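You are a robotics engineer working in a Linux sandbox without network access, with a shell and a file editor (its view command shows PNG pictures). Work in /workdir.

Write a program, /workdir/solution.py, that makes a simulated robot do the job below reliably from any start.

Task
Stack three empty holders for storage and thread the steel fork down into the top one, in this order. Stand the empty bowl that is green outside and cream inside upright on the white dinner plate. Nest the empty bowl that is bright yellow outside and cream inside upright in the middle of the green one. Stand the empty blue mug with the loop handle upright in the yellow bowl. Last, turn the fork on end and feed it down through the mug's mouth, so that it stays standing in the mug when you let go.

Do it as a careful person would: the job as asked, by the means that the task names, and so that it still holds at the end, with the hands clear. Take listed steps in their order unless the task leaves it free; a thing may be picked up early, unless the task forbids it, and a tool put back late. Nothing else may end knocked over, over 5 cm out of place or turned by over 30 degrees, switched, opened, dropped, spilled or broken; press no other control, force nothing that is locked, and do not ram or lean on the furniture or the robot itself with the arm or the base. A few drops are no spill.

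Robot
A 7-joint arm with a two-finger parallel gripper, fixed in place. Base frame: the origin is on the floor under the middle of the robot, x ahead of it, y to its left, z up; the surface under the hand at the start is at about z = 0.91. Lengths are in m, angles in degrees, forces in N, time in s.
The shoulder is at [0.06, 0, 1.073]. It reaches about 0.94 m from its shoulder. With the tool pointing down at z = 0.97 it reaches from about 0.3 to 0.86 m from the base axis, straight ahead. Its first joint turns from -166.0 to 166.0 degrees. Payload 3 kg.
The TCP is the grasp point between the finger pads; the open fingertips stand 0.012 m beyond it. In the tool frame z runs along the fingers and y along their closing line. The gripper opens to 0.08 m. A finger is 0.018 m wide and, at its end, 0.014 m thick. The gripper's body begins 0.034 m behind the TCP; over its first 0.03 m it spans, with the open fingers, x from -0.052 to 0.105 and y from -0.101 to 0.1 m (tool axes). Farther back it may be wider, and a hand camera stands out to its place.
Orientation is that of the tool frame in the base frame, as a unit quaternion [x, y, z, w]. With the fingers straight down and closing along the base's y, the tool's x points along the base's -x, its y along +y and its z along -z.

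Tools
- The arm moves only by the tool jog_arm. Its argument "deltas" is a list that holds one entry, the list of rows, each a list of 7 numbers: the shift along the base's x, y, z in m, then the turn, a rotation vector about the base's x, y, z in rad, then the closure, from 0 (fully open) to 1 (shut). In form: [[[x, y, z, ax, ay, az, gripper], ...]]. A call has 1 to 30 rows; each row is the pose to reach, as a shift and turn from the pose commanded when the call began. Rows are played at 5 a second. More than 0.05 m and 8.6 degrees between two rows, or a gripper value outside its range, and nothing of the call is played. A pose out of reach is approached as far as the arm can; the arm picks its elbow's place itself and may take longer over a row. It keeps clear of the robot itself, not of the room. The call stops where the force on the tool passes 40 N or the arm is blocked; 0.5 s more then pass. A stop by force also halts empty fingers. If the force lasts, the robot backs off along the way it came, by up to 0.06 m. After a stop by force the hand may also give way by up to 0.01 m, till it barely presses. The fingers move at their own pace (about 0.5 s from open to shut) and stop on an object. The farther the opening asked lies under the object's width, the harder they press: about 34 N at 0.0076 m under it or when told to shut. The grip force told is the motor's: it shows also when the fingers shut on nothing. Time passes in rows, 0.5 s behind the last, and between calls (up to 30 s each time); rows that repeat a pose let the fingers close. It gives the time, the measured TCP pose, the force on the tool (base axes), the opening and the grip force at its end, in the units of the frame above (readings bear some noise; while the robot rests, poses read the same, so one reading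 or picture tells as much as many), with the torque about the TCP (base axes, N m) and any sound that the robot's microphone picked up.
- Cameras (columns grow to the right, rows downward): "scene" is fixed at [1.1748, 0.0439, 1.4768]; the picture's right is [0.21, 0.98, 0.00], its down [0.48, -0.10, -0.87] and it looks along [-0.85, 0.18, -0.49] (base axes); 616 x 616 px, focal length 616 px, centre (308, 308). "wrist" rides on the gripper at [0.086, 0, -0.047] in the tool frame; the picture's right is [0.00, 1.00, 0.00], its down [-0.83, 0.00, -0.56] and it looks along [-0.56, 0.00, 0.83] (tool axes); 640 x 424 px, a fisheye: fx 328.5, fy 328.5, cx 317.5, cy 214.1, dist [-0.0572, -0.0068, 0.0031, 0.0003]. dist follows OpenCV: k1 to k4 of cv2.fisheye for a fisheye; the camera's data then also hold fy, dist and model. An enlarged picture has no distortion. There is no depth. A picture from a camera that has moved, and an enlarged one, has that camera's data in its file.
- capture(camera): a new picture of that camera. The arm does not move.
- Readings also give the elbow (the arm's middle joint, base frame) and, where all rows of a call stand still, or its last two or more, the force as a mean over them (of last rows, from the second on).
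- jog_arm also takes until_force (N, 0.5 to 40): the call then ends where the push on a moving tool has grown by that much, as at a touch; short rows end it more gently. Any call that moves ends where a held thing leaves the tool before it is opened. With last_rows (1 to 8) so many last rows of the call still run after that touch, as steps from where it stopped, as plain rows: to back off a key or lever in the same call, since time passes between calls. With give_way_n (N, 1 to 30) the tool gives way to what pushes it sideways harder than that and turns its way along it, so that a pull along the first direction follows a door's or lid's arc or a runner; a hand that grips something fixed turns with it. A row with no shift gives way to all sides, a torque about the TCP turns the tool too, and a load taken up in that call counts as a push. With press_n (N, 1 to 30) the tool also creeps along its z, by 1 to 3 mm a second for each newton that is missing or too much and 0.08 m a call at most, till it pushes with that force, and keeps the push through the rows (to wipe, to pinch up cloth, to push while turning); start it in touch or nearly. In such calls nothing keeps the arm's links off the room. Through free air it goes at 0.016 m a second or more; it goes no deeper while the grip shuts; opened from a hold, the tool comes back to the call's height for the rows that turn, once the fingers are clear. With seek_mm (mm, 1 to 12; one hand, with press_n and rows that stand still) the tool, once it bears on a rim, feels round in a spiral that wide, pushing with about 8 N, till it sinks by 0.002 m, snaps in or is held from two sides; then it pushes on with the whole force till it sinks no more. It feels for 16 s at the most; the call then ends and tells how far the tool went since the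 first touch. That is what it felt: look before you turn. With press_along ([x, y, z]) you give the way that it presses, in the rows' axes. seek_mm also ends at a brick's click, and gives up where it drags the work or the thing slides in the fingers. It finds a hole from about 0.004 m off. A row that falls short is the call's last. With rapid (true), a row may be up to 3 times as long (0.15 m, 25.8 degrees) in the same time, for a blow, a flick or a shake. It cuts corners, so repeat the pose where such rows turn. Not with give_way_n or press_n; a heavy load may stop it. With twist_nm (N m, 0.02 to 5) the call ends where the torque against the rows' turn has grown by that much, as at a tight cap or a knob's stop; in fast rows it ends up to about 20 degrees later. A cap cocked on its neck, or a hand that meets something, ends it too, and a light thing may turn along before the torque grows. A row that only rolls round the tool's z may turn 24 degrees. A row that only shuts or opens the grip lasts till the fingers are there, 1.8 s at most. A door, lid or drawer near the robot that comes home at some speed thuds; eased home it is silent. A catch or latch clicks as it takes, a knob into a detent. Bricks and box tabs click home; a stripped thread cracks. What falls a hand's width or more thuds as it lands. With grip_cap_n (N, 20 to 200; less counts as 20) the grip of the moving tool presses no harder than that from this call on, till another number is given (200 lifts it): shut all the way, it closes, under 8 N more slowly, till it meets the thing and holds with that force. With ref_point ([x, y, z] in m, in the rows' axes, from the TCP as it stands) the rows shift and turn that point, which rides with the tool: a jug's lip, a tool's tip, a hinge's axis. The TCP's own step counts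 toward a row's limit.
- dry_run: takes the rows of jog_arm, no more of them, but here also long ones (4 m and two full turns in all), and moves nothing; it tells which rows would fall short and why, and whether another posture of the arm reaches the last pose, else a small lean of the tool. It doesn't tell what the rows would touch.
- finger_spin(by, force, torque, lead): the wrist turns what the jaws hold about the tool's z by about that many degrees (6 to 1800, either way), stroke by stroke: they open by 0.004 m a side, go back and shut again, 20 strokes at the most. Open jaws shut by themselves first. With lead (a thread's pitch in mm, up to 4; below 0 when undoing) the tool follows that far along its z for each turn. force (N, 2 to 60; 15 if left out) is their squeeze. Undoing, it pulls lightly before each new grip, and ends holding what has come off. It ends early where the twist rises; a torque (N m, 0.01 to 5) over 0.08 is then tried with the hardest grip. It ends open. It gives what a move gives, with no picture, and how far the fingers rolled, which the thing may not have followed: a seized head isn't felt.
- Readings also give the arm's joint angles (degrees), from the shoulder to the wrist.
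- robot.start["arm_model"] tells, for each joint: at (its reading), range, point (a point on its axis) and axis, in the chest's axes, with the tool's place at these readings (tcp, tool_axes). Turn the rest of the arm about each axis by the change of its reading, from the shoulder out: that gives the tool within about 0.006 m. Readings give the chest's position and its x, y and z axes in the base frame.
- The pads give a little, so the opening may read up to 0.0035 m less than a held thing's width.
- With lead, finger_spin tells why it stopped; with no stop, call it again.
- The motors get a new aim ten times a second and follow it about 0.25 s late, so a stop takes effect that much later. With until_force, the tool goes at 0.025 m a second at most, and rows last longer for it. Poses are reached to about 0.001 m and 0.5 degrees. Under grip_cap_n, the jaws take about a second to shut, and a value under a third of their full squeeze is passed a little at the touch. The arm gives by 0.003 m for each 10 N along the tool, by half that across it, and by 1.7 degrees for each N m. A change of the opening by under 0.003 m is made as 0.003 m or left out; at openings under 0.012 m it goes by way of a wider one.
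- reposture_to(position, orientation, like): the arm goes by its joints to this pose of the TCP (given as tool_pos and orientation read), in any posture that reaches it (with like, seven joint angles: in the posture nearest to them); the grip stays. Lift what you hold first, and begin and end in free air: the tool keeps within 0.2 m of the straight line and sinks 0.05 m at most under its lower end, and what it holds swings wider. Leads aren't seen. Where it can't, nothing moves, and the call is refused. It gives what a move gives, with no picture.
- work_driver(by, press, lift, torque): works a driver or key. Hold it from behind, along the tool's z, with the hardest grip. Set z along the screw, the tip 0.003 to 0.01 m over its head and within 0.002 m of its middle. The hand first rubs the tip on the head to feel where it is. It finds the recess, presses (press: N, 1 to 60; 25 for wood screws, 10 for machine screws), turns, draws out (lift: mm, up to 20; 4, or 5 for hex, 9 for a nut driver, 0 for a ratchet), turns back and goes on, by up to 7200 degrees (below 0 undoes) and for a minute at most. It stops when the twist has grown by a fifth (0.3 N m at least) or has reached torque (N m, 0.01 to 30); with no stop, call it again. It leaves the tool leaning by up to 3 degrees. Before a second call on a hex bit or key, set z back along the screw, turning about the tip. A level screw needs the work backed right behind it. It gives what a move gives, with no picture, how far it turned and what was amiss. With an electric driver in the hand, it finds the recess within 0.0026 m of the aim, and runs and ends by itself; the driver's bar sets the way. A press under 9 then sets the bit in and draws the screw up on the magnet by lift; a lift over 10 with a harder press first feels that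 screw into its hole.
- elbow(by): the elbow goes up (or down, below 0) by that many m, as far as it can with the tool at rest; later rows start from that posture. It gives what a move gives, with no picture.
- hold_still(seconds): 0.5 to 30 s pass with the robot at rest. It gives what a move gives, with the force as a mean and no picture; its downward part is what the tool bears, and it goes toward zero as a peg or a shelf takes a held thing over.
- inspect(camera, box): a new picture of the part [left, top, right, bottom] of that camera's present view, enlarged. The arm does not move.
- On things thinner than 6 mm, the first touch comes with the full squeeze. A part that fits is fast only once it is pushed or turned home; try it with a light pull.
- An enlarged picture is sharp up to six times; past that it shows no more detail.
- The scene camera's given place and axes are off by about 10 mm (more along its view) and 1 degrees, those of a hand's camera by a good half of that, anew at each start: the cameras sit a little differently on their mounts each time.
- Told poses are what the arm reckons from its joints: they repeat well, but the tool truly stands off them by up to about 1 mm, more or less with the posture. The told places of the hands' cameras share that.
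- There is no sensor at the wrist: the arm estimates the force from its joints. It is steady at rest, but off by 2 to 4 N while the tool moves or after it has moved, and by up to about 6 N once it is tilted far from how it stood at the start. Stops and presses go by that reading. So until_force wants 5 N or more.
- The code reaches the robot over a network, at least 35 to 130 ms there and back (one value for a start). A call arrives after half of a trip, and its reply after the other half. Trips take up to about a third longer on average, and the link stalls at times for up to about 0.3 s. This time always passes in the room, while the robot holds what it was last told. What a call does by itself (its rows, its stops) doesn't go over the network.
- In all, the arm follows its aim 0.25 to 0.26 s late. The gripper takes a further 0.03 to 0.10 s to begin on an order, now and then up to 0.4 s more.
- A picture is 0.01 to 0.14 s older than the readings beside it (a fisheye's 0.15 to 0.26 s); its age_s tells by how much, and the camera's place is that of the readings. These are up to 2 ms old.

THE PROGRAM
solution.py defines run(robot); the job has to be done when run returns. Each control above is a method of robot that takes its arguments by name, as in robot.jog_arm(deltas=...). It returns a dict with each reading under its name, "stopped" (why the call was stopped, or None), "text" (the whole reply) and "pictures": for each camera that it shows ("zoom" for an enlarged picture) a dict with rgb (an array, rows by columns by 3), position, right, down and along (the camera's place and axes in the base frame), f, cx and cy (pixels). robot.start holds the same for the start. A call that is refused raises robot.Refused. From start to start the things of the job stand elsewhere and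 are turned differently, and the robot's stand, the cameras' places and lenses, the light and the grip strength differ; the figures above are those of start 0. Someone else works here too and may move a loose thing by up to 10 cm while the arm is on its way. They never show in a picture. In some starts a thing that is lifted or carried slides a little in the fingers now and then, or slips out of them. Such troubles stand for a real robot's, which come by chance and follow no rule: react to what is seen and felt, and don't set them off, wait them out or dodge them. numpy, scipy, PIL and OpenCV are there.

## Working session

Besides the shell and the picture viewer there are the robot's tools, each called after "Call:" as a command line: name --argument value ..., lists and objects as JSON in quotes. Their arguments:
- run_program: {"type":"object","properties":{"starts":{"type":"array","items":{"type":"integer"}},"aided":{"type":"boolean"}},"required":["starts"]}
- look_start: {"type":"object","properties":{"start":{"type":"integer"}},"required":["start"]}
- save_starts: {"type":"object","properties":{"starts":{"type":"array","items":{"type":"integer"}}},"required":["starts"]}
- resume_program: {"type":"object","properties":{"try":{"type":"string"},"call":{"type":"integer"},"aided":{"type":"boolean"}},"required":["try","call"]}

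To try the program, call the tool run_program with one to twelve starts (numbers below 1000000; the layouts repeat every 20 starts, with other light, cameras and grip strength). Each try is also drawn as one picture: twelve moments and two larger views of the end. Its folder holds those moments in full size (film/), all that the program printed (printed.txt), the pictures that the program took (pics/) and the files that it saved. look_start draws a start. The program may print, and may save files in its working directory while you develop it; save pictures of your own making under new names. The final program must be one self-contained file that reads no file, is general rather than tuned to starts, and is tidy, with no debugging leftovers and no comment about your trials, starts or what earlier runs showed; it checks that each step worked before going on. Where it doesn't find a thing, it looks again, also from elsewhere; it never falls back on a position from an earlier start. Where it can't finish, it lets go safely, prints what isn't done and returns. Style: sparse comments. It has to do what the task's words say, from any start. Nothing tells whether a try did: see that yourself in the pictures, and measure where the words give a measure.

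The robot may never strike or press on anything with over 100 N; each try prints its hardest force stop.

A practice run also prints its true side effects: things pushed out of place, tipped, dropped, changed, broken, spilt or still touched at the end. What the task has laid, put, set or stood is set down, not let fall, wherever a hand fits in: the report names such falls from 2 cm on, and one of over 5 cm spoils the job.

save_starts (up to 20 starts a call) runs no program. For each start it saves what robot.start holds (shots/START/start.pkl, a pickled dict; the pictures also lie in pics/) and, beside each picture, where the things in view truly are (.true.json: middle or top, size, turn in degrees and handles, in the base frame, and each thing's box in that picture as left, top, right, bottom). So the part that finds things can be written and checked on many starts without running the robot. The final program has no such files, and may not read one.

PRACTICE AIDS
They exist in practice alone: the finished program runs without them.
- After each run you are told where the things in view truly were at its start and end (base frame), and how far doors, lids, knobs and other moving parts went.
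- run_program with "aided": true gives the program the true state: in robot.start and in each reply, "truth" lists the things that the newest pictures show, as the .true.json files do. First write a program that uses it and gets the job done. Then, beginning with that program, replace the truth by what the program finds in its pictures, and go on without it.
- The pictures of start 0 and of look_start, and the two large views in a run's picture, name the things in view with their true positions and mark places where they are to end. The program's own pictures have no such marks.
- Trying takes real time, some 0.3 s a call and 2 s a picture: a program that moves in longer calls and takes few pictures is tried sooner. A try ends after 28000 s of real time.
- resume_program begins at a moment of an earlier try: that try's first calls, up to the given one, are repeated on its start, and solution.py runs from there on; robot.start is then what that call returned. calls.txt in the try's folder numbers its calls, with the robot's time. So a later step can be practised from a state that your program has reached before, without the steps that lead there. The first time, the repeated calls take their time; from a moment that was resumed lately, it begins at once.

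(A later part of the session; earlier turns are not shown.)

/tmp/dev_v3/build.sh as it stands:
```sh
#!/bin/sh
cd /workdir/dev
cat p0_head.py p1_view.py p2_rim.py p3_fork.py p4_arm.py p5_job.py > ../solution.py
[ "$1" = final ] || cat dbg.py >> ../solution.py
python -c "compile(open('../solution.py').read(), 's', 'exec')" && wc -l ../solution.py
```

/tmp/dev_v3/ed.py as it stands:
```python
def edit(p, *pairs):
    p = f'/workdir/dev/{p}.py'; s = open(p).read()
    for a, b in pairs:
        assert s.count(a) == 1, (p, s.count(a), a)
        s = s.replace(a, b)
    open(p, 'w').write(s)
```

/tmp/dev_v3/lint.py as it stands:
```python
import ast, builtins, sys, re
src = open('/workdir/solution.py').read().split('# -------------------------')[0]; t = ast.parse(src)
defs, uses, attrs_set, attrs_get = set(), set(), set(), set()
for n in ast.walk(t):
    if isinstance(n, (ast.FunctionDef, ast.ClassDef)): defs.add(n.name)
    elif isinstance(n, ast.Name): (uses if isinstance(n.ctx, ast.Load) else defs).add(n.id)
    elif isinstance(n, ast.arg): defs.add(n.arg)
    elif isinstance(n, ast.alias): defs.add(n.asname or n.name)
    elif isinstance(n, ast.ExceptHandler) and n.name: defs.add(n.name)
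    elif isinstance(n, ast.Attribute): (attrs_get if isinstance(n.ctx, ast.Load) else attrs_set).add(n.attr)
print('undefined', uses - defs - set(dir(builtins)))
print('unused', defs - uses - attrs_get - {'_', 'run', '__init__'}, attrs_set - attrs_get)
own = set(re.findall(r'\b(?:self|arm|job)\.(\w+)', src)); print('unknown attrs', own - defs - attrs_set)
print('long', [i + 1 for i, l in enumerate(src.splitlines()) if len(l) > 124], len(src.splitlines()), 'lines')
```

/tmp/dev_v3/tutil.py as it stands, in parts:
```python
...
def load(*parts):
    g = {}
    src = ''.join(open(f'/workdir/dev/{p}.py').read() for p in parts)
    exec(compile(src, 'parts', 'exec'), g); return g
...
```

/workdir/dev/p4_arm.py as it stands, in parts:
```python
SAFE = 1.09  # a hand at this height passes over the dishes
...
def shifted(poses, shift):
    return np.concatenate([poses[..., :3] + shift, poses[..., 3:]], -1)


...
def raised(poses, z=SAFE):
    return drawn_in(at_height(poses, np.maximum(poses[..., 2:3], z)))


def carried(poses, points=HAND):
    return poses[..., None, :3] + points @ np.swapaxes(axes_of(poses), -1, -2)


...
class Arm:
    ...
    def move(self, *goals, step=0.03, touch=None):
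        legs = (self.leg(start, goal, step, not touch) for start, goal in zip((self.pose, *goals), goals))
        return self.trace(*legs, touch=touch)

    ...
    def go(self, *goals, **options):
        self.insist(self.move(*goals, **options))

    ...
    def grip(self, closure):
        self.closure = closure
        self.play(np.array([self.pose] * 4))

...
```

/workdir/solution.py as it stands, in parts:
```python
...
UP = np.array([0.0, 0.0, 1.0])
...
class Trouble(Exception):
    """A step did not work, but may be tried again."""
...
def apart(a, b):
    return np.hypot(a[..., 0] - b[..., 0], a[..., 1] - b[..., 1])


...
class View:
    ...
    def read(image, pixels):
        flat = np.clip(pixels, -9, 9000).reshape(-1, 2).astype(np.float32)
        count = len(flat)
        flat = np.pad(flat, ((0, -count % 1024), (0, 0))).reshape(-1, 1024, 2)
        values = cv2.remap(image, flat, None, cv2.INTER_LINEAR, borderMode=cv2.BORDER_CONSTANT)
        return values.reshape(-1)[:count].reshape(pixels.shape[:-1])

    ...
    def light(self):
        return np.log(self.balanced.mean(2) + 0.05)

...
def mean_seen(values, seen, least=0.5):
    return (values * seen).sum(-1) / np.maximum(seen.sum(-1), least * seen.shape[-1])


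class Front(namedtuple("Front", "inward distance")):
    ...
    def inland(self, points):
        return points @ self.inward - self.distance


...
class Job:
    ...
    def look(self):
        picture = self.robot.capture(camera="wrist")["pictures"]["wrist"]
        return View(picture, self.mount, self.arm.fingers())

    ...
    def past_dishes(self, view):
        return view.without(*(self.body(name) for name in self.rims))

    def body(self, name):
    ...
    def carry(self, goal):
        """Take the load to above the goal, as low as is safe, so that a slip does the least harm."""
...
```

```bash
cd /workdir && grep -n "" runs/033_start68/trace.txt | sed -n '20,80p' | cut -c1-200; python dev/show.py 033_start68 | tail -25; cat dev/show.py
```

```text
20: 63  142.1 check_hold  w 0.0056 yaw 131  mug sup 0.00 tilt 1/2 e [-1. -2.  1.] h 3 |
21: 63  142.1 aim  w 0.0056 yaw 131  mug sup 0.00 tilt 1/2 e [-1. -2.  1.] h 3 | yellow sup 1.00 tilt 0/0 e [-0.  0.  0.] |
22: 66  149.5 check_hold  w 0.0056 yaw 132  mug sup 0.00 tilt 1/3 e [-2. -2.  2.] h 3 |
23: 72  156.2 glance [0.57  0.24  1.048] w 0.0196 yaw 135 
24: 72  156.2 check True w 0.0196 yaw 135  mug sup 1.00 tilt 5/3 e [-2. -3.  6.] h -3 |
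25: 72  156.2 fork_stands False w 0.0196 yaw 135  mug sup 1.00 tilt 5/3 e [-2. -3.  6.] h -3 | yellow sup 0.81 tilt 0/0 e [-1. -0.  0.] |
26: 75  163.1 seek_fork  w 0.0196 yaw 72  fork sc 0.61 e [-5.  1. -0.] yaw -0 tilt 0/0 |
27:      cost 6.03 extra 0.00
28: 75  163.1 plan_fork ([1.0, 25.0, 0.0, -0.064], 6.03) w 0.0196 yaw 72 
29: 75  163.1 plan_fork ([-1.0, 0.0, 0.0, 0.0], 0.06) w 0.0196 yaw 72 
30: 82  181.2 pick_fork  w 0.0064 yaw 24  fork sc 0.52 hold [ 1.  0. 13.] ang 179.7 e [-6. -5. -0.] yaw -1 tilt 0/0 |
31:      route [4 4 4 4 4 4 4 4]
32:      ! call 83 stop stopped in row 18: the held thing left the tool; the commanded pose is now the measured on at [0.2357, 0.4831, 0.9663] F [0.3, -0.5, 0.3] w 0.0
33: 86  189.7 put_back  w 0.02 yaw -36 
34: 86  189.7 fork_stands False w 0.02 yaw -36  mug sup 1.00 tilt 5/3 e [-2. -3.  6.] h -3 | yellow sup 0.81 tilt 0/0 e [-1. -0.  0.] |
35:      ~ fork moved [ 0.114 -0.03   0.   ] tilt 0
36: 88  191.9 seek_fork  w 0.02 yaw -28  fork sc 0.63 e [ 1.  3. -0.] yaw 1 tilt 0/0 |
37: 88  191.9 plan_fork ([1.0, 25.0, 0.0, -0.064], 0.29) w 0.02 yaw -28 
38: 96  214.7 pick_fork  w 0.0096 yaw 152  fork sc 0.62 hold [50.  0. 41.] ang 25.0 e [ 2.  3. -0.] yaw 0 tilt 0/0 |
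39: 97  214.7 check_fork  w 0.0096 yaw 152  fork sc 0.70 hold [49. -0. 40.] ang 25.0 e [1. 2. 1.] yaw -0 tilt 0/0 |
40:      ! call 98 stop stopped in row 10: the held thing left the tool; the commanded pose is now the measured on at [0.1755, 0.4548, 1.1018] F [-0.7, 0.3, 1.9] w 0.0
41: 98  217.7 stand_fork raised Trouble('the load slipped out of the fingers')
42:Trying again: the load slipped out of the fingers
43:101  222.0 put_back  w 0.02 yaw 152 
44:101  222.0 fork_stands False w 0.02 yaw 152  mug sup 1.00 tilt 5/3 e [-2. -3.  6.] h -3 | yellow sup 0.81 tilt 0/0 e [-1. -0.  0.] |
45:      ~ fork moved [-0.068 -0.056 -0.003] tilt 3
46:103  223.7 seek_fork  w 0.02 yaw 148  fork sc 0.53 e [-0.  3.  3.] yaw 0 tilt 0/3 |
47:103  223.7 plan_fork ([1.0, 25.0, 0.0, -0.064], 0.48) w 0.02 yaw 148 
48:106  231.4 pick_fork raised Trouble('the fork is no longer where it was')
49:Trying again: the fork is no longer where it was
50:108  234.4 put_back  w 0.032 yaw 141 
51:108  234.4 fork_stands False w 0.032 yaw 141  mug sup 1.00 tilt 5/3 e [-2. -3.  6.] h -3 | yellow sup 0.81 tilt 0/0 e [-1. -0.  0.] |
52:110  236.1 seek_fork  w 0.032 yaw 148  fork sc 0.38 e [3. 4. 3.] yaw 1 tilt 0/3 |
53:110  236.1 plan_fork ([1.0, 25.0, 0.0, -0.064], 0.5) w 0.032 yaw 148 
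54:113  242.8 pick_fork raised Trouble('the fork is no longer where it was')
55:Trying again: the fork is no longer where it was
56:115  245.8 put_back  w 0.032 yaw 142 
57:115  245.8 fork_stands False w 0.032 yaw 142  mug sup 1.00 tilt 5/3 e [-2. -3.  6.] h -3 | yellow sup 0.81 tilt 0/0 e [-1. -0.  0.] |
58:117  247.6 seek_fork  w 0.032 yaw 148  fork sc 0.36 e [3. 4. 3.] yaw 1 tilt 0/3 |
59:117  247.6 plan_fork ([1.0, 25.0, 0.0, -0.064], 0.49) w 0.032 yaw 148 
60:120  254.3 pick_fork raised Trouble('the fork is no longer where it was')
61:Trying again: the fork is no longer where it was
62:122  257.3 put_back  w 0.032 yaw 143 
63:122  257.3 fork_stands False w 0.032 yaw 143  mug sup 1.00 tilt 5/3 e [-2. -3.  6.] h -3 | yellow sup 0.81 tilt 0/0 e [-1. -0.  0.] |
64:124  258.9 seek_fork  w 0.032 yaw 148  fork sc 0.39 e [3. 4. 3.] yaw 1 tilt 0/3 |
65:124  258.9 plan_fork ([1.0, 25.0, 0.0, -0.064], 0.49) w 0.032 yaw 148 
66:131  274.3 pick_fork  w 0.0096 yaw 143  fork sc 0.42 hold [55. -0. 34.] ang 24.9 e [0. 2. 3.] yaw 1 tilt 0/3 |
67:132  274.3 check_fork  w 0.0096 yaw 143  fork sc 0.65 hold [56.  1. 34.] ang 24.9 e [1. 2. 3.] yaw -0 tilt 0/3 |
68:134  278.3 check_fork  w 0.0096 yaw 149  fork sc 0.75 hold [56.  0. 34.] ang 24.4 e [1. 1. 3.] yaw 1 tilt 1/3 |
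69:136  283.6 check_fork  w 0.0096 yaw 181  fork sc 0.68 hold [51.  1. 35.] ang 27.4 e [8. 5. 7.] yaw 3 tilt 73/74 |
70:137  283.6 glance [0.57  0.24  1.048] w 0.0096 yaw 181 
71:143  297.3 stand_fork  w 0.0196 yaw 180 
72:      ~ fork moved [ 0.026  0.012 -0.134] tilt 58
73:      standing score 0.69
74:145  300.8 fork_stands True w 0.0196 yaw 180  mug sup 0.97 tilt 8/3 e [-2. -3.  7.] h -3 | yellow sup 0.82 tilt 6/0 e [ 0. -2. -5.] |
{2: 'peer', 4: 'peer', 6: 'peer', 10: 'peer', 12: 'peer', 14: 'peer', 16: 'peer', 18: 'pick', 20: 'pick', 23: 'pick', 25: 'check_hold', 28: 'check_hold', 33: 'peer', 35: 'peer', 37: 'pick', 39: 'pick', 42: 'pick', 44: 'check_hold', 47: 'check_hold', 52: 'peer', 54: 'peer', 56: 'pick', 58: 'pick', 61: 'pick', 63: 'check_hold', 66: 'check_hold', 71: 'peer', 75: 'peer', 78: 'pick_fork', 88: 'peer', 92: 'pick_fork', 97: 'check_fork', 103: 'peer', 106: 'pick_fork', 110: 'peer', 113: 'pick_fork', 117: 'peer', 120: 'pick_fork', 124: 'peer', 127: 'pick_fork', 132: 'check_fork', 134: 'check_fork', 136: 'check_fork', 145: 'peer'}
import sys, pickle, numpy as np, cv2
L = {x['n']: x for x in pickle.load(open(f'/workdir/runs/{sys.argv[1]}/log.pkl', 'rb'))}
if len(sys.argv) == 2: print({n: x['by'][-2] for n, x in L.items()}); sys.exit()
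ims = [cv2.resize(np.ascontiguousarray(L[int(n)]['pic']['rgb']), (480, 318), interpolation=cv2.INTER_AREA) for n in sys.argv[2:]]
for im, n in zip(ims, sys.argv[2:]): cv2.putText(im, n, (4, 16), 0, 0.6, (255, 255, 0), 2)
k = min(3, len(ims)); ims += [ims[0] * 0] * (-len(ims) % k)
cv2.imwrite('/tmp/a.png', np.vstack([np.hstack(ims[i:i + k]) for i in range(0, len(ims), k)])[..., ::-1])
```

```bash
cd /workdir && python dev/show.py 033_start68 103 106 110 113 127 132
```

```text
(no output)
```

View /tmp/a.png

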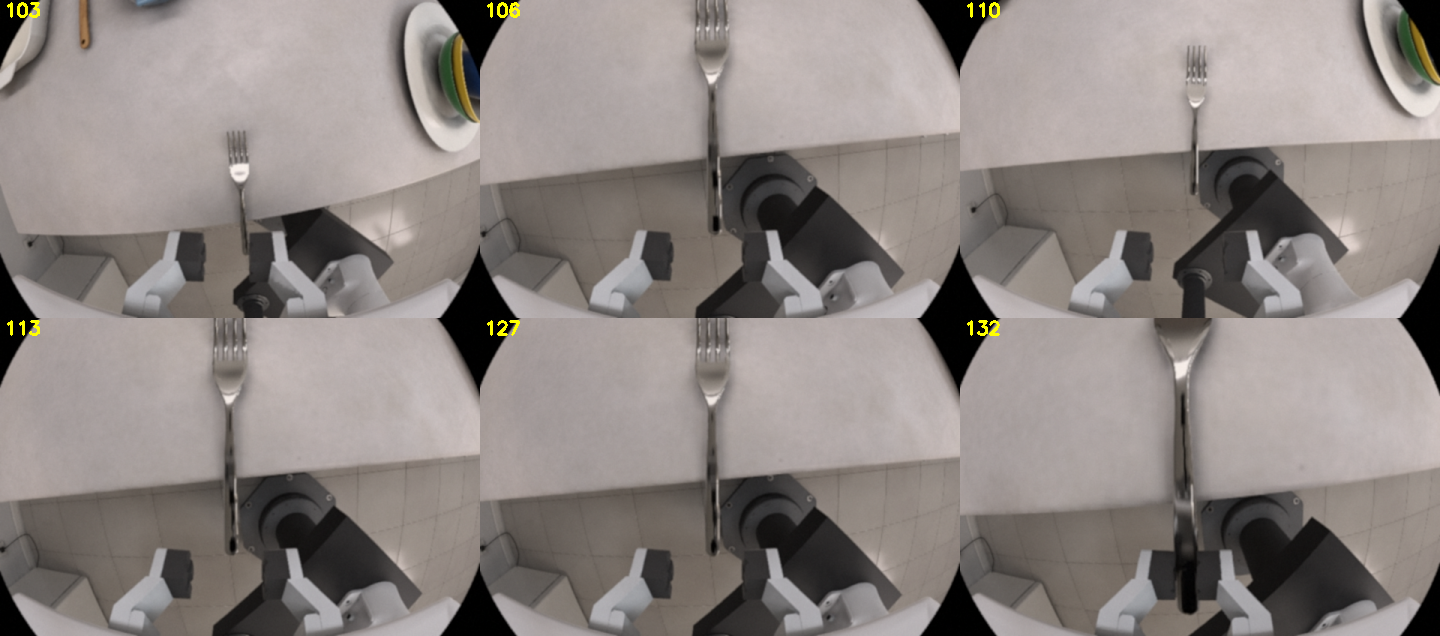

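```bash
cd /workdir && cat dev/sum.py; for d in runs/0{26,27,28,29,30,31,32,33}_*; do [ -f $d/trace.txt ] && awk -v d=$d '/pick_fork  w/{inf=1; pf=$0} /check_fork/{n++} inf&&/left the tool/{print d, "|", $3, $7,$8, $(NF-8),$(NF-7),$(NF-6)} inf&&/~ fork moved/&&!/tilt [4-9][0-9]/{print "      ", $0}' $d/trace.txt; done | head -80; ls runs | wc -l
```

```text
import sys, glob, re
for f in sorted(glob.glob(f'/workdir/runs/{sys.argv[1]}_*/trace.txt'), key=lambda f: int(f.split('start')[1].split('/')[0])):
    L = open(f).read().splitlines(); print('==', f.split('/')[3])
    for i, l in enumerate(L):
        if 'held thing left' in l:
            prev = [x for x in L[:i] if re.match(r' *\d+ +[\d.]+ \w', x)][-1]
            nxt = [x.strip() for x in L[i:i + 8] if '~' in x]
            print('  SLIP after', ' '.join(prev.split()[:3] + prev.split('yaw')[1].split()[1:2]), 'row', re.search(r'row (\d+)', l)[1], re.findall(r'at (\[.*?\])', l), nxt)
        elif re.match(r' +[!?]', l) or ('raised' in l and 'slipped' not in l) or l.startswith('Not') or re.search(r'aim.*/(\d\d|[5-9]) e', l): print('  ', ' '.join(l.split())[:170])
             ~ fork moved [ 0.004 -0.007  0.   ] tilt 0
runs/028_start14 | 104 row 5: [0.1333, 0.6903, 0.968]
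runs/028_start14 | 117 row 5: [0.134, 0.6902, 0.9686]
             ~ fork moved [ 0.002 -0.004  0.   ] tilt 0
             ~ fork moved [-0.004  0.002  0.   ] tilt 0
             ~ fork moved [ 0.009 -0.12   0.   ] tilt 0
runs/028_start42 | 107 row 11: [0.273, 0.5575, 1.1685]
             ~ fork moved [ 0.087 -0.071 -0.183] tilt 0
runs/028_start42 | 121 row 10: [0.2127, 0.6085, 1.1024]
             ~ fork moved [ 0.156 -0.108  0.   ] tilt 0
             ~ fork moved [ 0.087 -0.114  0.   ] tilt 0
             ~ fork moved [ 0.162 -0.009  0.   ] tilt 0
             ~ fork moved [ 0.011 -0.147  0.   ] tilt 0
runs/031_start49 | 108 row 6: [0.1501, 0.6339, 0.99]
             ~ fork moved [-0.001 -0.005  0.   ] tilt 0
             ~ fork moved [ 0.016 -0.129  0.   ] tilt 175
             ~ fork moved [-0.014  0.013 -0.116] tilt 110
runs/032_start62 | 86 row 5: [0.1676, 0.769, 0.9796]
             ~ fork moved [-0.006  0.001  0.   ] tilt 0
             ~ fork moved [ 0.016 -0.122  0.   ] tilt 0
             ~ fork moved [ 0.088 -0.114  0.   ] tilt 0
runs/033_start68 | 83 row 18: [0.2357, 0.4831, 0.9663]
             ~ fork moved [ 0.114 -0.03   0.   ] tilt 0
runs/033_start68 | 98 row 10: [0.1755, 0.4548, 1.1018]
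             ~ fork moved [-0.068 -0.056 -0.003] tilt 3
             ~ fork moved [ 0.016 -0.148  0.   ] tilt 0
runs/033_start70 | 85 row 14: [0.3274, 0.4587, 1.1691]
             ~ fork moved [ 0.131 -0.137 -0.183] tilt 0
141
```

```bash
cd /workdir/dev && cp -r /workdir/dev /tmp/dev_v4 && cat ed.py && python - <<'E'
from ed import edit
edit('p3_fork',
('''def fit_lying_fork(view, fork):
    """The best fit near this place, scored by its edges and by bare ground that is alike on both sides."""''',
'''def fit_lying_fork(view, front, fork):
    """The best fit near this place, scored by its edges and by bare counter that is alike on both sides."""'''),
('''    marks = mean_seen(np.abs(light[0]''', '''    seen &= front.inland(flanks) > 0.01
    marks = mean_seen(np.abs(light[0]'''),
('fits = [fit_lying_fork(view, fork) for', 'fits = [fit_lying_fork(view, front, fork) for'),
('sorted(fit_lying_fork(view, fork).score', 'sorted(fit_lying_fork(view, front, fork).score'))
edit('p5_job',
('fit_lying_fork(self.past_dishes(self.look()), self.fork)', 'fit_lying_fork(self.past_dishes(self.look()), self.front, self.fork)'),
('''        inwards = max(0.14 - self.front.inland(self.fork.origin), 0) * self.front.inward
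        arm.go(shifted(arm.pose, 0.02 * UP), raised(shifted(arm.pose, inwards), SAFE + 0.02), step=0.02)
''', '''        inwards = max(0.13 - self.front.inland(self.body("fork")).min(), 0) * self.front.inward
        self.carry(shifted(arm.pose, inwards))
        arm.go(raised(arm.pose, SAFE + 0.02), step=0.02)
'''))
E
cat > e9.py <<'E'


_WHICH = WHICH
_left = dict(_WHICH)
_tr2 = Arm.trace
def _drop(a, *legs, **k):
    j = _J[0]; caller = _tb.extract_stack()[-2].name; callers = [f.name for f in _tb.extract_stack()]
    if j.held in _left and ((caller == 'carry' and 'place' in callers) or (j.held == 'fork' and 'stand_fork' in callers and legs[-1][-1][2] > 1.15)):
        rng = np.random.default_rng(int(np.asarray(j.robot.start['pictures']['scene']['rgb']).sum()) + len(j.held))
        lo, hi = _left.pop(j.held); d = rng.uniform(lo, hi); path = np.vstack(legs)
        path = np.array([path[int(s)] + (path[min(int(s) + 1, len(path) - 1)] - path[int(s)]) * (s % 1) for s in np.arange(0, len(path) - 1, 0.25)])
        c = carried(path, a.load[None])[:, 0]; n = int(np.argmax(apart(c, j.rims['plate'].centre) < d))
        _tr2(a, path[n::-4][::-1]); name = j.held
        if a.loaded:
            a.grip(0.6); print(f'Drop {name} {apart(c[n], j.rims["plate"].centre):.3f}'); j.look()
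            print(f'Lies t {_T[name]["tilt"]} d {apart(np.array(_T[name]["centre"]), j.rims["plate"].centre):.3f} z {_T[name]["centre"][2]}')
            raise Trouble('x')
        return False
    return _tr2(a, *legs, **k)
_mv0 = _mv
def _move2(a, *g, **k):
    return _mv0(a, *g, **k)
_tr2 = _mv0
Arm.trace = _drop
E
cat > exp.sh <<'E'
#!/bin/sh
cd /workdir; sh dev/build.sh; sed "s/= WHICH/= $1/" dev/e9.py >> solution.py; python -c "compile(open('solution.py').read(), 's', 'exec')"
E
sed -i 's/legs = (self.leg/legs = (self.leg/' p4_arm.py; sh exp.sh "{'green': (0.07, 0.17), 'yellow': (0.04, 0.17)}"; python lint.py 2>/dev/null || (cd ..; python dev/lint.py)
```

```text
def edit(p, *pairs):
    p = f'/workdir/dev/{p}.py'; s = open(p).read()
    for a, b in pairs:
        assert s.count(a) == 1, (p, s.count(a), a)
        s = s.replace(a, b)
    open(p, 'w').write(s)
1419 ../solution.py
undefined set()
unused set() set()
unknown attrs {'inward', '__dict__'}
long [] 1313 lines
```

Call:
run_program --starts '[72,73,74,75,76,77,78,79]' --aided true

```text
start 72: the program ran to its end; ended at 331 s after 154 calls; force stops 0; side effects: none; picture: runs/034_start72/film.png
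truly, at the start (base frame, m): cereal bowl middle [0.407, 0.494, 0.944], turned -52.0 degrees; dinner plate middle [0.528, 0.252, 0.922], turned -45.0 degrees; cereal bowl middle [0.694, -0.022, 0.944], turned -87.0 degrees; mug middle [0.26, 0.357, 0.957], turned 19.0 degrees; fork middle [0.158, 0.472, 0.921], turned 60.0 degrees
truly, at the end (base frame, m): cereal bowl middle [0.511, 0.269, 0.95], turned -75.0 degrees; dinner plate middle [0.528, 0.253, 0.922], turned -45.0 degrees; cereal bowl middle [0.511, 0.267, 0.975], turned -122.0 degrees; mug middle [0.522, 0.273, 1.002], turned 23.0 degrees; fork middle [0.519, 0.289, 1.042], turned -121.0 degrees
Drop green 0.160; Lies t 23 d 0.177 z 0.955; Trying again: x; Drop yellow 0.110; Lies t 0 d 0.193 z 0.944; Trying again: x; Trying again: the green bowl is no longer where it was
cpu 42

start 73: the program ran to its end; ended at 269 s after 129 calls; force stops 0; side effects: none; picture: runs/034_start73/film.png
truly, at the start (base frame, m): cereal bowl middle [0.375, 0.587, 0.944], turned -45.0 degrees; dinner plate middle [0.558, 0.352, 0.922], turned 125.0 degrees; cereal bowl middle [0.728, 0.059, 0.944], turned -67.0 degrees; mug middle [0.269, 0.48, 0.957], turned 43.0 degrees; fork middle [0.128, 0.692, 0.921], turned -5.0 degrees
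truly, at the end (base frame, m): cereal bowl middle [0.558, 0.348, 0.95], turned -63.0 degrees; dinner plate middle [0.558, 0.352, 0.922], turned 125.0 degrees; cereal bowl middle [0.559, 0.348, 0.975], turned -63.0 degrees; mug middle [0.57, 0.356, 1.001], turned 38.0 degrees; fork middle [0.566, 0.369, 1.041], turned -115.0 degrees; ramekin middle [0.817, 0.287, 0.939], turned -45.0 degrees
truly, parts that move: top worktop unit drawer slides from 0 (shut) to 475 (open) mm: 0 at the start, 0 to 0 on the way, 0 at the end; second worktop unit drawer slides from 0 (shut) to 475 (open) mm: 0 at the start, 0 to 0 on the way, 0 at the end
Drop green 0.148; Lies t 25 d 0.170 z 0.955; Trying again: x; Drop yellow 0.161; Lies t 0 d 0.194 z 0.944; Trying again: x
cpu 40

start 74: the program ran to its end; ended at 371 s after 183 calls; force stops 0; side effects: none; picture: runs/034_start74/film.png
truly, at the start (base frame, m): cereal bowl middle [0.375, 0.587, 0.944], turned -45.0 degrees; dinner plate middle [0.515, 0.4, 0.922], turned -48.0 degrees; cereal bowl middle [0.617, 0.135, 0.944], turned 85.0 degrees; mug middle [0.257, 0.467, 0.957], turned -10.0 degrees; fork middle [0.134, 0.694, 0.921], turned -99.0 degrees
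truly, at the end (base frame, m): cereal bowl middle [0.516, 0.401, 0.95], turned -89.0 degrees; dinner plate middle [0.515, 0.4, 0.922], turned -48.0 degrees; cereal bowl middle [0.519, 0.402, 0.975], turned 108.0 degrees; mug middle [0.532, 0.403, 1.001], turned 2.0 degrees; fork middle [0.538, 0.405, 1.043], turned -176.0 degrees
truly, parts that move: top worktop unit drawer slides from 0 (shut) to 475 (open) mm: 0 at the start, 0 to 0 on the way, 0 at the end
Drop green 0.151; Lies t 25 d 0.174 z 0.955; Trying again: x; Trying again: the arm fell short; Trying again: the load slipped out of the fingers; Trying again: the load slipped out of the fingers; Trying again: the fingers missed the fork
cpu 51

start 75: the program ran to its end; ended at 354 s after 171 calls; force stops 0; side effects: none; picture: runs/034_start75/film.png
truly, at the start (base frame, m): cereal bowl middle [0.424, 0.632, 0.944], turned -64.0 degrees; dinner plate middle [0.528, 0.394, 0.922], turned -45.0 degrees; cereal bowl middle [0.669, 0.103, 0.944], turned 133.0 degrees; mug middle [0.262, 0.512, 0.957], turned -35.0 degrees; fork middle [0.21, 0.783, 0.921], turned 141.0 degrees
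truly, at the end (base frame, m): cereal bowl middle [0.523, 0.397, 0.95], turned -88.0 degrees; dinner plate middle [0.527, 0.394, 0.922], turned -46.0 degrees; cereal bowl middle [0.523, 0.396, 0.975], turned 130.0 degrees; mug middle [0.534, 0.391, 1.001], turned -30.0 degrees; fork middle [0.542, 0.384, 1.041], turned 146.0 degrees
truly, parts that move: top worktop unit drawer slides from 0 (shut) to 475 (open) mm: 0 at the start, 0 to 0 on the way, 0 at the end; left pan cupboard door turns from 0 (shut) to 108 (open) degrees: 0 at the start, 0 to 0 on the way, 0 at the end
Drop green 0.112; Lies t 0 d 0.033 z 0.95; Trying again: x; Trying again: the yellow bowl is no longer where it was; Drop yellow 0.134; Lies t 23 d 0.174 z 0.955; Trying again: x; Trying again: the load slipped out of the fingers
cpu 43

start 76: the program ran to its end; ended at 276 s after 134 calls; force stops 0; side effects: none; picture: runs/034_start76/film.png
truly, at the start (base frame, m): cereal bowl middle [0.4, 0.585, 0.944], turned 148.0 degrees; dinner plate middle [0.528, 0.323, 0.922], turned -45.0 degrees; cereal bowl middle [0.637, 0.073, 0.944], turned 51.0 degrees; mug middle [0.243, 0.488, 0.957], turned 142.0 degrees; fork middle [0.19, 0.577, 0.921], turned 52.0 degrees
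truly, at the end (base frame, m): cereal bowl middle [0.527, 0.33, 0.95], turned 129.0 degrees; dinner plate middle [0.527, 0.323, 0.922], turned -44.0 degrees; cereal bowl middle [0.528, 0.33, 0.975], turned 49.0 degrees; mug middle [0.52, 0.339, 1.001], turned 135.0 degrees; fork middle [0.509, 0.338, 1.042], turned -26.0 degrees
Drop green 0.083; Lies t 12 d 0.058 z 0.957; Trying again: x; Drop yellow 0.136; Lies t 0 d 0.191 z 0.944; Trying again: x
cpu 39

start 77: the program ran to its end; ended at 294 s after 140 calls; force stops 0; side effects: none; picture: runs/034_start77/film.png
truly, at the start (base frame, m): cereal bowl middle [0.39, 0.615, 0.944], turned 132.0 degrees; dinner plate middle [0.563, 0.359, 0.922], turned -45.0 degrees; cereal bowl middle [0.73, 0.195, 0.944], turned -129.0 degrees; mug middle [0.244, 0.5, 0.957], turned -180.0 degrees; fork middle [0.176, 0.595, 0.921], turned 54.0 degrees
truly, at the end (base frame, m): cereal bowl middle [0.563, 0.362, 0.95], turned 98.0 degrees; dinner plate middle [0.563, 0.359, 0.922], turned -45.0 degrees; cereal bowl middle [0.562, 0.364, 0.975], turned -128.0 degrees; mug middle [0.55, 0.366, 1.001], turned 173.0 degrees; fork middle [0.541, 0.369, 1.041], turned -13.0 degrees
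Drop green 0.075; Lies t 14 d 0.062 z 0.957; Trying again: x; Drop yellow 0.127; Lies t 26 d 0.169 z 0.956; Trying again: x; Trying again: the mug is no longer where it was
cpu 45

start 78: the program ran to its end; ended at 283 s after 136 calls; force stops 0; side effects: none; picture: runs/034_start78/film.png
truly, at the start (base frame, m): cereal bowl middle [0.441, 0.561, 0.944], turned -138.0 degrees; dinner plate middle [0.528, 0.323, 0.922], turned -45.0 degrees; cereal bowl middle [0.674, 0.114, 0.944], turned -41.0 degrees; mug middle [0.222, 0.449, 0.957], turned -30.0 degrees; fork middle [0.258, 0.545, 0.921], turned -37.0 degrees
truly, at the end (base frame, m): cereal bowl middle [0.524, 0.323, 0.95], turned -140.0 degrees; dinner plate middle [0.527, 0.323, 0.922], turned -46.0 degrees; cereal bowl middle [0.522, 0.323, 0.975], turned -70.0 degrees; mug middle [0.533, 0.316, 1.0], turned -31.0 degrees; fork middle [0.529, 0.325, 1.054], turned 179.0 degrees
truly, parts that move: top worktop unit drawer slides from 0 (shut) to 475 (open) mm: 0 at the start, 0 to 0 on the way, 0 at the end; left pan cupboard door turns from 0 (shut) to 108 (open) degrees: 0 at the start, 0 to 0 on the way, 0 at the end
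Trying again: the green bowl is no longer where it was; Drop green 0.135; Lies t 25 d 0.171 z 0.955; Trying again: x; Trying again: the load slipped out of the fingers
cpu 41

start 79: the program ran to its end; ended at 374 s after 190 calls; force stops 0; side effects: none; picture: runs/034_start79/film.png
truly, at the start (base frame, m): cereal bowl middle [0.351, 0.612, 0.944], turned -158.0 degrees; dinner plate middle [0.475, 0.3, 0.922], turned -42.0 degrees; cereal bowl middle [0.655, 0.093, 0.944], turned -134.0 degrees; mug middle [0.194, 0.713, 0.957], turned 135.0 degrees; fork middle [0.088, 0.704, 0.921], turned -40.0 degrees
truly, at the end (base frame, m): cereal bowl middle [0.477, 0.299, 0.95], turned -157.0 degrees; dinner plate middle [0.474, 0.3, 0.922], turned -41.0 degrees; cereal bowl middle [0.477, 0.3, 0.975], turned -140.0 degrees; mug middle [0.469, 0.308, 1.001], turned 137.0 degrees; fork middle [0.457, 0.309, 1.041], turned -28.0 degrees
truly, parts that move: top worktop unit drawer slides from 0 (shut) to 475 (open) mm: 0 at the start, 0 to 0 on the way, 0 at the end; second worktop unit drawer slides from 0 (shut) to 475 (open) mm: 0 at the start, 0 to 0 on the way, 0 at the end
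Drop green 0.129; Lies t 0 d 0.131 z 0.969; Trying again: x; Trying again: the load slipped out of the fingers; Drop yellow 0.146; Lies t 0 d 0.191 z 0.944; Trying again: x; Trying again: the load slipped out of the fingers; Trying again: the load slipped out of the fingers
cpu 45
```

```bash
cd /workdir && grep -A40 -m1 "fork_stands" runs/034_start78/trace.txt | cut -c1-190; echo; grep -v "check_hold\|route" runs/034_start74/trace.txt | cut -c1-190 | sed -n '5,200p'
```

```text
111  228.9 fork_stands False w 0.0204 yaw -15  mug sup 1.00 tilt 8/5 e [3. 0. 6.] h 7 | yellow sup 0.73 tilt 0/0 e [-1. -1.  0.] |
113  233.1 seek_fork  w 0.0204 yaw -43  fork sc 0.61 e [ 1. -4. -0.] yaw 0 tilt 0/0 |
113  233.1 plan_fork ([1.0, 25.0, 0.0, -0.064], 0.14) w 0.0204 yaw -43 
120  252.5 pick_fork  w 0.0097 yaw 72  fork sc 0.50 hold [52.  0. 41.] ang 25.1 e [ 1. -4. -0.] yaw 0 tilt 0/0 |
121  252.5 check_fork  w 0.0097 yaw 72  fork sc 0.63 hold [51.  1. 41.] ang 25.1 e [-0. -4. -0.] yaw -1 tilt 0/0 |
124  257.1 check_fork  w 0.0097 yaw 72  fork sc 0.75 hold [49.  1. 56.] ang 38.6 e [  5.  -8. -18.] yaw 0 tilt 13/0 |
127  266.2 check_fork  w 0.0097 yaw -28  fork sc 0.74 hold [48. -0. 59.] ang 41.1 e [ 10.  -1. -16.] yaw 3 tilt 72/57 |
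128  266.2 glance [0.56  0.32  1.048] w 0.0097 yaw -28 
134  279.6 stand_fork  w 0.0196 yaw -29 
      ~ fork moved [-0.024 -0.006 -0.139] tilt 1
      standing score 0.60
136  282.6 fork_stands True w 0.0196 yaw -28  mug sup 0.88 tilt 7/5 e [-2.  2.  5.] h 3 | yellow sup 0.69 tilt 7/0 e [ 0. -1. -4.] |

Lies t 25 d 0.174 z 0.955
Trying again: x
 27   72.6 put_back  w 0.0323 yaw 130 
 33   86.5 check False w 0.0323 yaw -81  green sup 0.99 tilt 10/25 e [-7.  4. -4.] |
 36   93.2 pick raised Blocked('the arm fell short')
Trying again: the arm fell short
 38   95.4 put_back  w 0.0365 yaw -76 
 44  110.7 check False w 0.0365 yaw 139  green sup 1.00 tilt 25/25 e [-9.  9. -3.] |
 51  126.4 pick  w 0.0046 yaw 171  green sup 0.86 tilt 25/24 e [-10.   9.  -3.] |
 53  130.9 aim  w 0.0046 yaw 156  green sup 0.00 tilt 1/1 e [-1. -0. -1.] | plate sup 0.92 tilt 0/0 e [-0. -0.  1.] |
 61  143.1 check True w 0.0198 yaw 150  green sup 0.97 tilt 0/0 e [-0. -1.  0.] |
 63  147.0 check False w 0.0198 yaw 180  yellow sup 1.00 tilt 0/0 e [-0. -1.  0.] |
 70  159.1 pick  w 0.0042 yaw 159  yellow sup 1.00 tilt 0/2 e [ 2.  1. -1.] |
      ! call 71 stop stopped in row 13: the held thing left the tool; the commanded pose is now the measured on at [0.5773, 0.3427, 1.0706] F [-0.2, -1.1, 0.7] w 0.0
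Trying again: the load slipped out of the fingers
 74  166.5 put_back  w 0.0201 yaw 151 
      ~ yellow moved [-0.011  0.12   0.01 ] tilt 23
 80  181.1 check False w 0.0201 yaw -65  yellow sup 1.00 tilt 24/23 e [  7. -13.  -3.] |
 87  196.3 pick  w 0.003 yaw -19  yellow sup 0.65 tilt 24/23 e [  9. -10.  -2.] |
      ! call 88 stop stopped in row 9: the held thing left the tool; the commanded pose is now the measured one at [0.5893, 0.3425, 1.09] F [0.3, -1.8, -1.6] w 0.0
Trying again: the load slipped out of the fingers
 91  203.2 put_back  w 0.0201 yaw -22 
      ~ yellow moved [ 0.049  0.015 -0.011] tilt 0
 93  205.0 check False w 0.0201 yaw -15  yellow sup 0.93 tilt 0/0 e [ 0. -1.  0.] |
100  216.4 pick  w 0.0034 yaw -9  yellow sup 0.77 tilt 0/1 e [ 1.  0. -1.] |
102  220.9 aim  w 0.0034 yaw -25  yellow sup 0.00 tilt 0/2 e [-0. -0. -1.] | green sup 1.00 tilt 0/0 e [ 1. -0.  0.] |
110  234.0 check True w 0.0201 yaw -30  yellow sup 0.93 tilt 0/0 e [ 1. -1.  0.] |
112  237.8 check False w 0.0201 yaw -59  mug sup 1.00 tilt 0/0 e [ 2. -0.  1.] h 2 |
119  248.8 pick  w 0.0057 yaw -62  mug sup 1.00 tilt 0/1 e [ 0. -1. -0.] h -3 |
121  254.1 aim  w 0.0057 yaw -33  mug sup 0.00 tilt 3/2 e [ 1. -1.  0.] h -2 | yellow sup 1.00 tilt 0/0 e [1. 0. 0.] |
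130  267.4 glance [0.45  0.44  1.048] w 0.0198 yaw -30 
130  267.4 check True w 0.0198 yaw -30  mug sup 1.00 tilt 10/9 e [ 0. -8.  1.] h -2 |
130  267.4 fork_stands False w 0.0198 yaw -30  mug sup 1.00 tilt 10/9 e [ 0. -8.  1.] h -2 | yellow sup 0.84 tilt 0/0 e [ 1. -1.  0.] |
132  272.6 seek_fork  w 0.0198 yaw -73  fork sc 0.62 e [-3. -2. -0.] yaw 0 tilt 0/0 |
      cost 27.08 extra 0.37
132  272.6 plan_fork ([1.0, 25.0, 0.0, -0.064], 27.08) w 0.0198 yaw -73 
132  272.6 plan_fork ([1.0, 0.0, 0.0, 0.0], 0.09) w 0.0198 yaw -73 
      ~ fork moved [-0.023 -0.053  0.   ] tilt 0
139  290.4 pick_fork raised Blocked('the fingers missed the fork')
Trying again: the fingers missed the fork
142  294.4 put_back  w 0.0201 yaw 2 
142  294.4 fork_stands False w 0.0201 yaw 2  mug sup 1.00 tilt 10/9 e [ 0. -8.  1.] h -2 | yellow sup 0.84 tilt 0/0 e [ 1. -1.  0.] |
      ~ fork moved [-0.009 -0.022  0.   ] tilt 0
144  296.4 seek_fork  w 0.0201 yaw -0  fork sc 0.68 e [-3.  1. -0.] yaw 0 tilt 0/0 |
      cost 1.12 extra 0.00
144  296.4 plan_fork ([1.0, 25.0, 0.0, -0.064], 1.12) w 0.0201 yaw -0 
144  296.4 plan_fork ([1.0, 0.0, 0.0, 0.0], 0.0) w 0.0201 yaw -0 
151  311.1 pick_fork  w 0.0065 yaw 1  fork sc 0.60 hold [-0.  0. 14.] ang -0.3 e [-2.  1. -0.] yaw -0 tilt 0/0 |
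157  323.3 put_back  w 0.0201 yaw 59 
157  323.3 fork_stands False w 0.0201 yaw 59  mug sup 1.00 tilt 10/9 e [ 0. -8.  1.] h -2 | yellow sup 0.84 tilt 0/0 e [ 1. -1.  0.] |
160  326.6 seek_fork  w 0.0201 yaw 58  fork sc 0.70 e [ 0. -2. -0.] yaw -0 tilt 0/0 |
160  326.6 plan_fork ([1.0, 25.0, 0.0, -0.064], 0.0) w 0.0201 yaw 58 
167  341.5 pick_fork  w 0.0095 yaw 55  fork sc 0.60 hold [50. -0. 42.] ang 25.0 e [ 5. -6. -0.] yaw 0 tilt 0/0 |
168  341.5 check_fork  w 0.0095 yaw 55  fork sc 0.70 hold [46.  1. 40.] ang 25.0 e [ 3. -3. -0.] yaw -0 tilt 0/0 |
171  346.4 check_fork  w 0.0095 yaw 58  fork sc 0.75 hold [46.  1. 40.] ang 24.5 e [ 1. -3.  1.] yaw -1 tilt 1/0 |
174  355.5 check_fork  w 0.0095 yaw -28  fork sc 0.78 hold [41.  1. 48.] ang 34.0 e [ 5.  2. -0.] yaw -7 tilt 80/75 |
175  355.5 glance [0.45  0.44  1.048] w 0.0095 yaw -28 
181  368.8 stand_fork  w 0.0194 yaw -31 
      ~ fork moved [-0.016  0.012 -0.126] tilt 65
      standing score 0.76
183  371.1 fork_stands True w 0.0194 yaw -31  mug sup 1.00 tilt 9/9 e [ 0. -8. -1.] h -2 | yellow sup 0.67 tilt 11/0 e [ 0. -2.  4.] |
```

View /workdir/runs/034_start78/film.png

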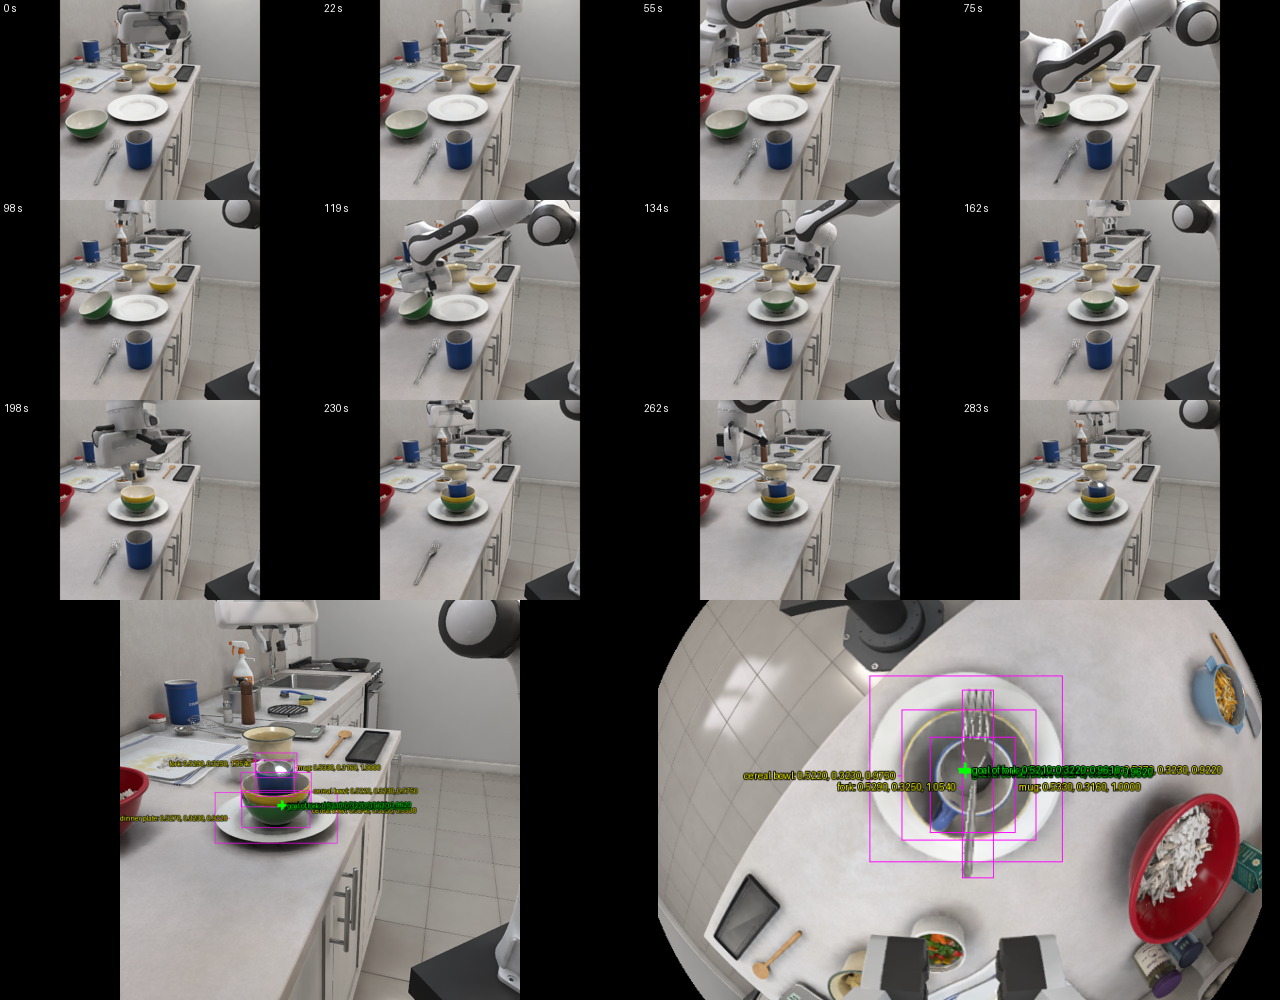

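```bash
cd /workdir && python dev/show.py 034_start78 121 124 127 136; grep -h "check_fork" runs/03[0-4]_*/trace.txt | sed 's/.*sc //' | awk '{print}' | grep -o "ang.*" | awk '{n=split($NF=="|"?$(NF-1):$NF,a,"/"); d=a[1]-a[2]; if (d>3||d<-3) print d, $0}'; grep -h "check_fork" runs/03[0-4]_*/trace.txt | wc -l; cat dev/tutil.py; python - <<'E'
import pickle
L = {x['n']: x for x in pickle.load(open('/workdir/runs/034_start78/log.pkl', 'rb'))}
print(L[127]['truth']['fork'], L[127]['pic'].keys())
E
```

```text
-5 ang 71.0 e [ 1. -2.  8.] yaw -0 tilt 46/51 |
4 ang 29.0 e [ 1.  2. -9.] yaw 0 tilt 4/0 |
9 ang 34.5 e [-5. -2. -7.] yaw -2 tilt 76/67 |
6 ang 31.0 e [  2.  -4. -12.] yaw 0 tilt 6/0 |
5 ang 33.0 e [ 0.  1. -4.] yaw 2 tilt 72/67 |
-175 ang 25.1 e [ 2. -4.  8.] yaw 0 tilt 0/175 |
-174 ang 24.6 e [-0. -2.  8.] yaw 0 tilt 1/175 |
-38 ang 25.6 e [-12.   5.   8.] yaw 1 tilt 71/109 |
-4 ang 71.0 e [-1.  1.  5.] yaw 0 tilt 46/50 |
4 ang 29.2 e [-1.  0. -2.] yaw 2 tilt 72/68 |
4 ang 28.7 e [-1. -4. -8.] yaw 0 tilt 4/0 |
10 ang 35.2 e [  6.  -7. -18.] yaw 0 tilt 10/0 |
9 ang 37.2 e [-1.  5. -9.] yaw 1 tilt 72/63 |
5 ang 34.0 e [ 5.  2. -0.] yaw -7 tilt 80/75 |
6 ang 37.1 e [ 5.  1. -5.] yaw 1 tilt 74/68 |
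5 ang 30.9 e [-5. -1. -3.] yaw 1 tilt 75/70 |
13 ang 38.6 e [  5.  -8. -18.] yaw 0 tilt 13/0 |
15 ang 41.1 e [ 10.  -1. -16.] yaw 3 tilt 72/57 |
4 ang 29.1 e [  1.  -4. -10.] yaw -1 tilt 4/0 |
119
import json, pickle, numpy as np
def load(*parts):
    g = {}
    src = ''.join(open(f'/workdir/dev/{p}.py').read() for p in parts)
    exec(compile(src, 'parts', 'exec'), g); return g
def truth0(s):
    T = json.load(open(f'/workdir/shots/{s % 20}/pics/000_scene.true.json'))['things']
    o = {}
    for n, t in zip(['green', 'plate', 'yellow', 'mug', 'fork'], T):
        c = np.array(t['centre']); c[2] = t['foot_top_z'][1]
        if n == 'mug':
            a = np.radians(t['yaw']); c[:2] -= 0.0187 * np.array([np.cos(a), np.sin(a)])
        o[n] = c; o[n + '_yaw'] = t['yaw']
    return o
ALL = ('p0_head', 'p1_view', 'p2_rim', 'p3_fork', 'p4_arm', 'p5_job')
class FakeRobot:
    def __init__(s, k): s.start = pickle.load(open(f'/workdir/shots/{k % 20}/start.pkl', 'rb'))
def set_arm(G, arm, x):
    arm.pose = x['pose']; arm.position = x['pose'][:3]; arm.axes = G['axes_of'](x['pose']); arm.width = x['w']
def view_of(G, arm, x, mount=None):
    set_arm(G, arm, x); return G['View'](x['pic'], x['mount'] if mount is None else mount, arm.fingers())
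def start_of(f): return int(f.split('start')[1].split('/')[0])
{'name': 'fork', 'centre': [0.553, 0.331, 1.193], 'size': [0.195, 0.025, 0.022], 'yaw': -177.0, 'tilt': 57, 'foot_top_z': [1.105, 1.28], 'handles': [[0.571, 0.332, 1.213]]} dict_keys(['position', 'right', 'down', 'along', 'f', 'cx', 'cy', 'fy', 'dist', 'model', 'age_s', 'rgb'])
```

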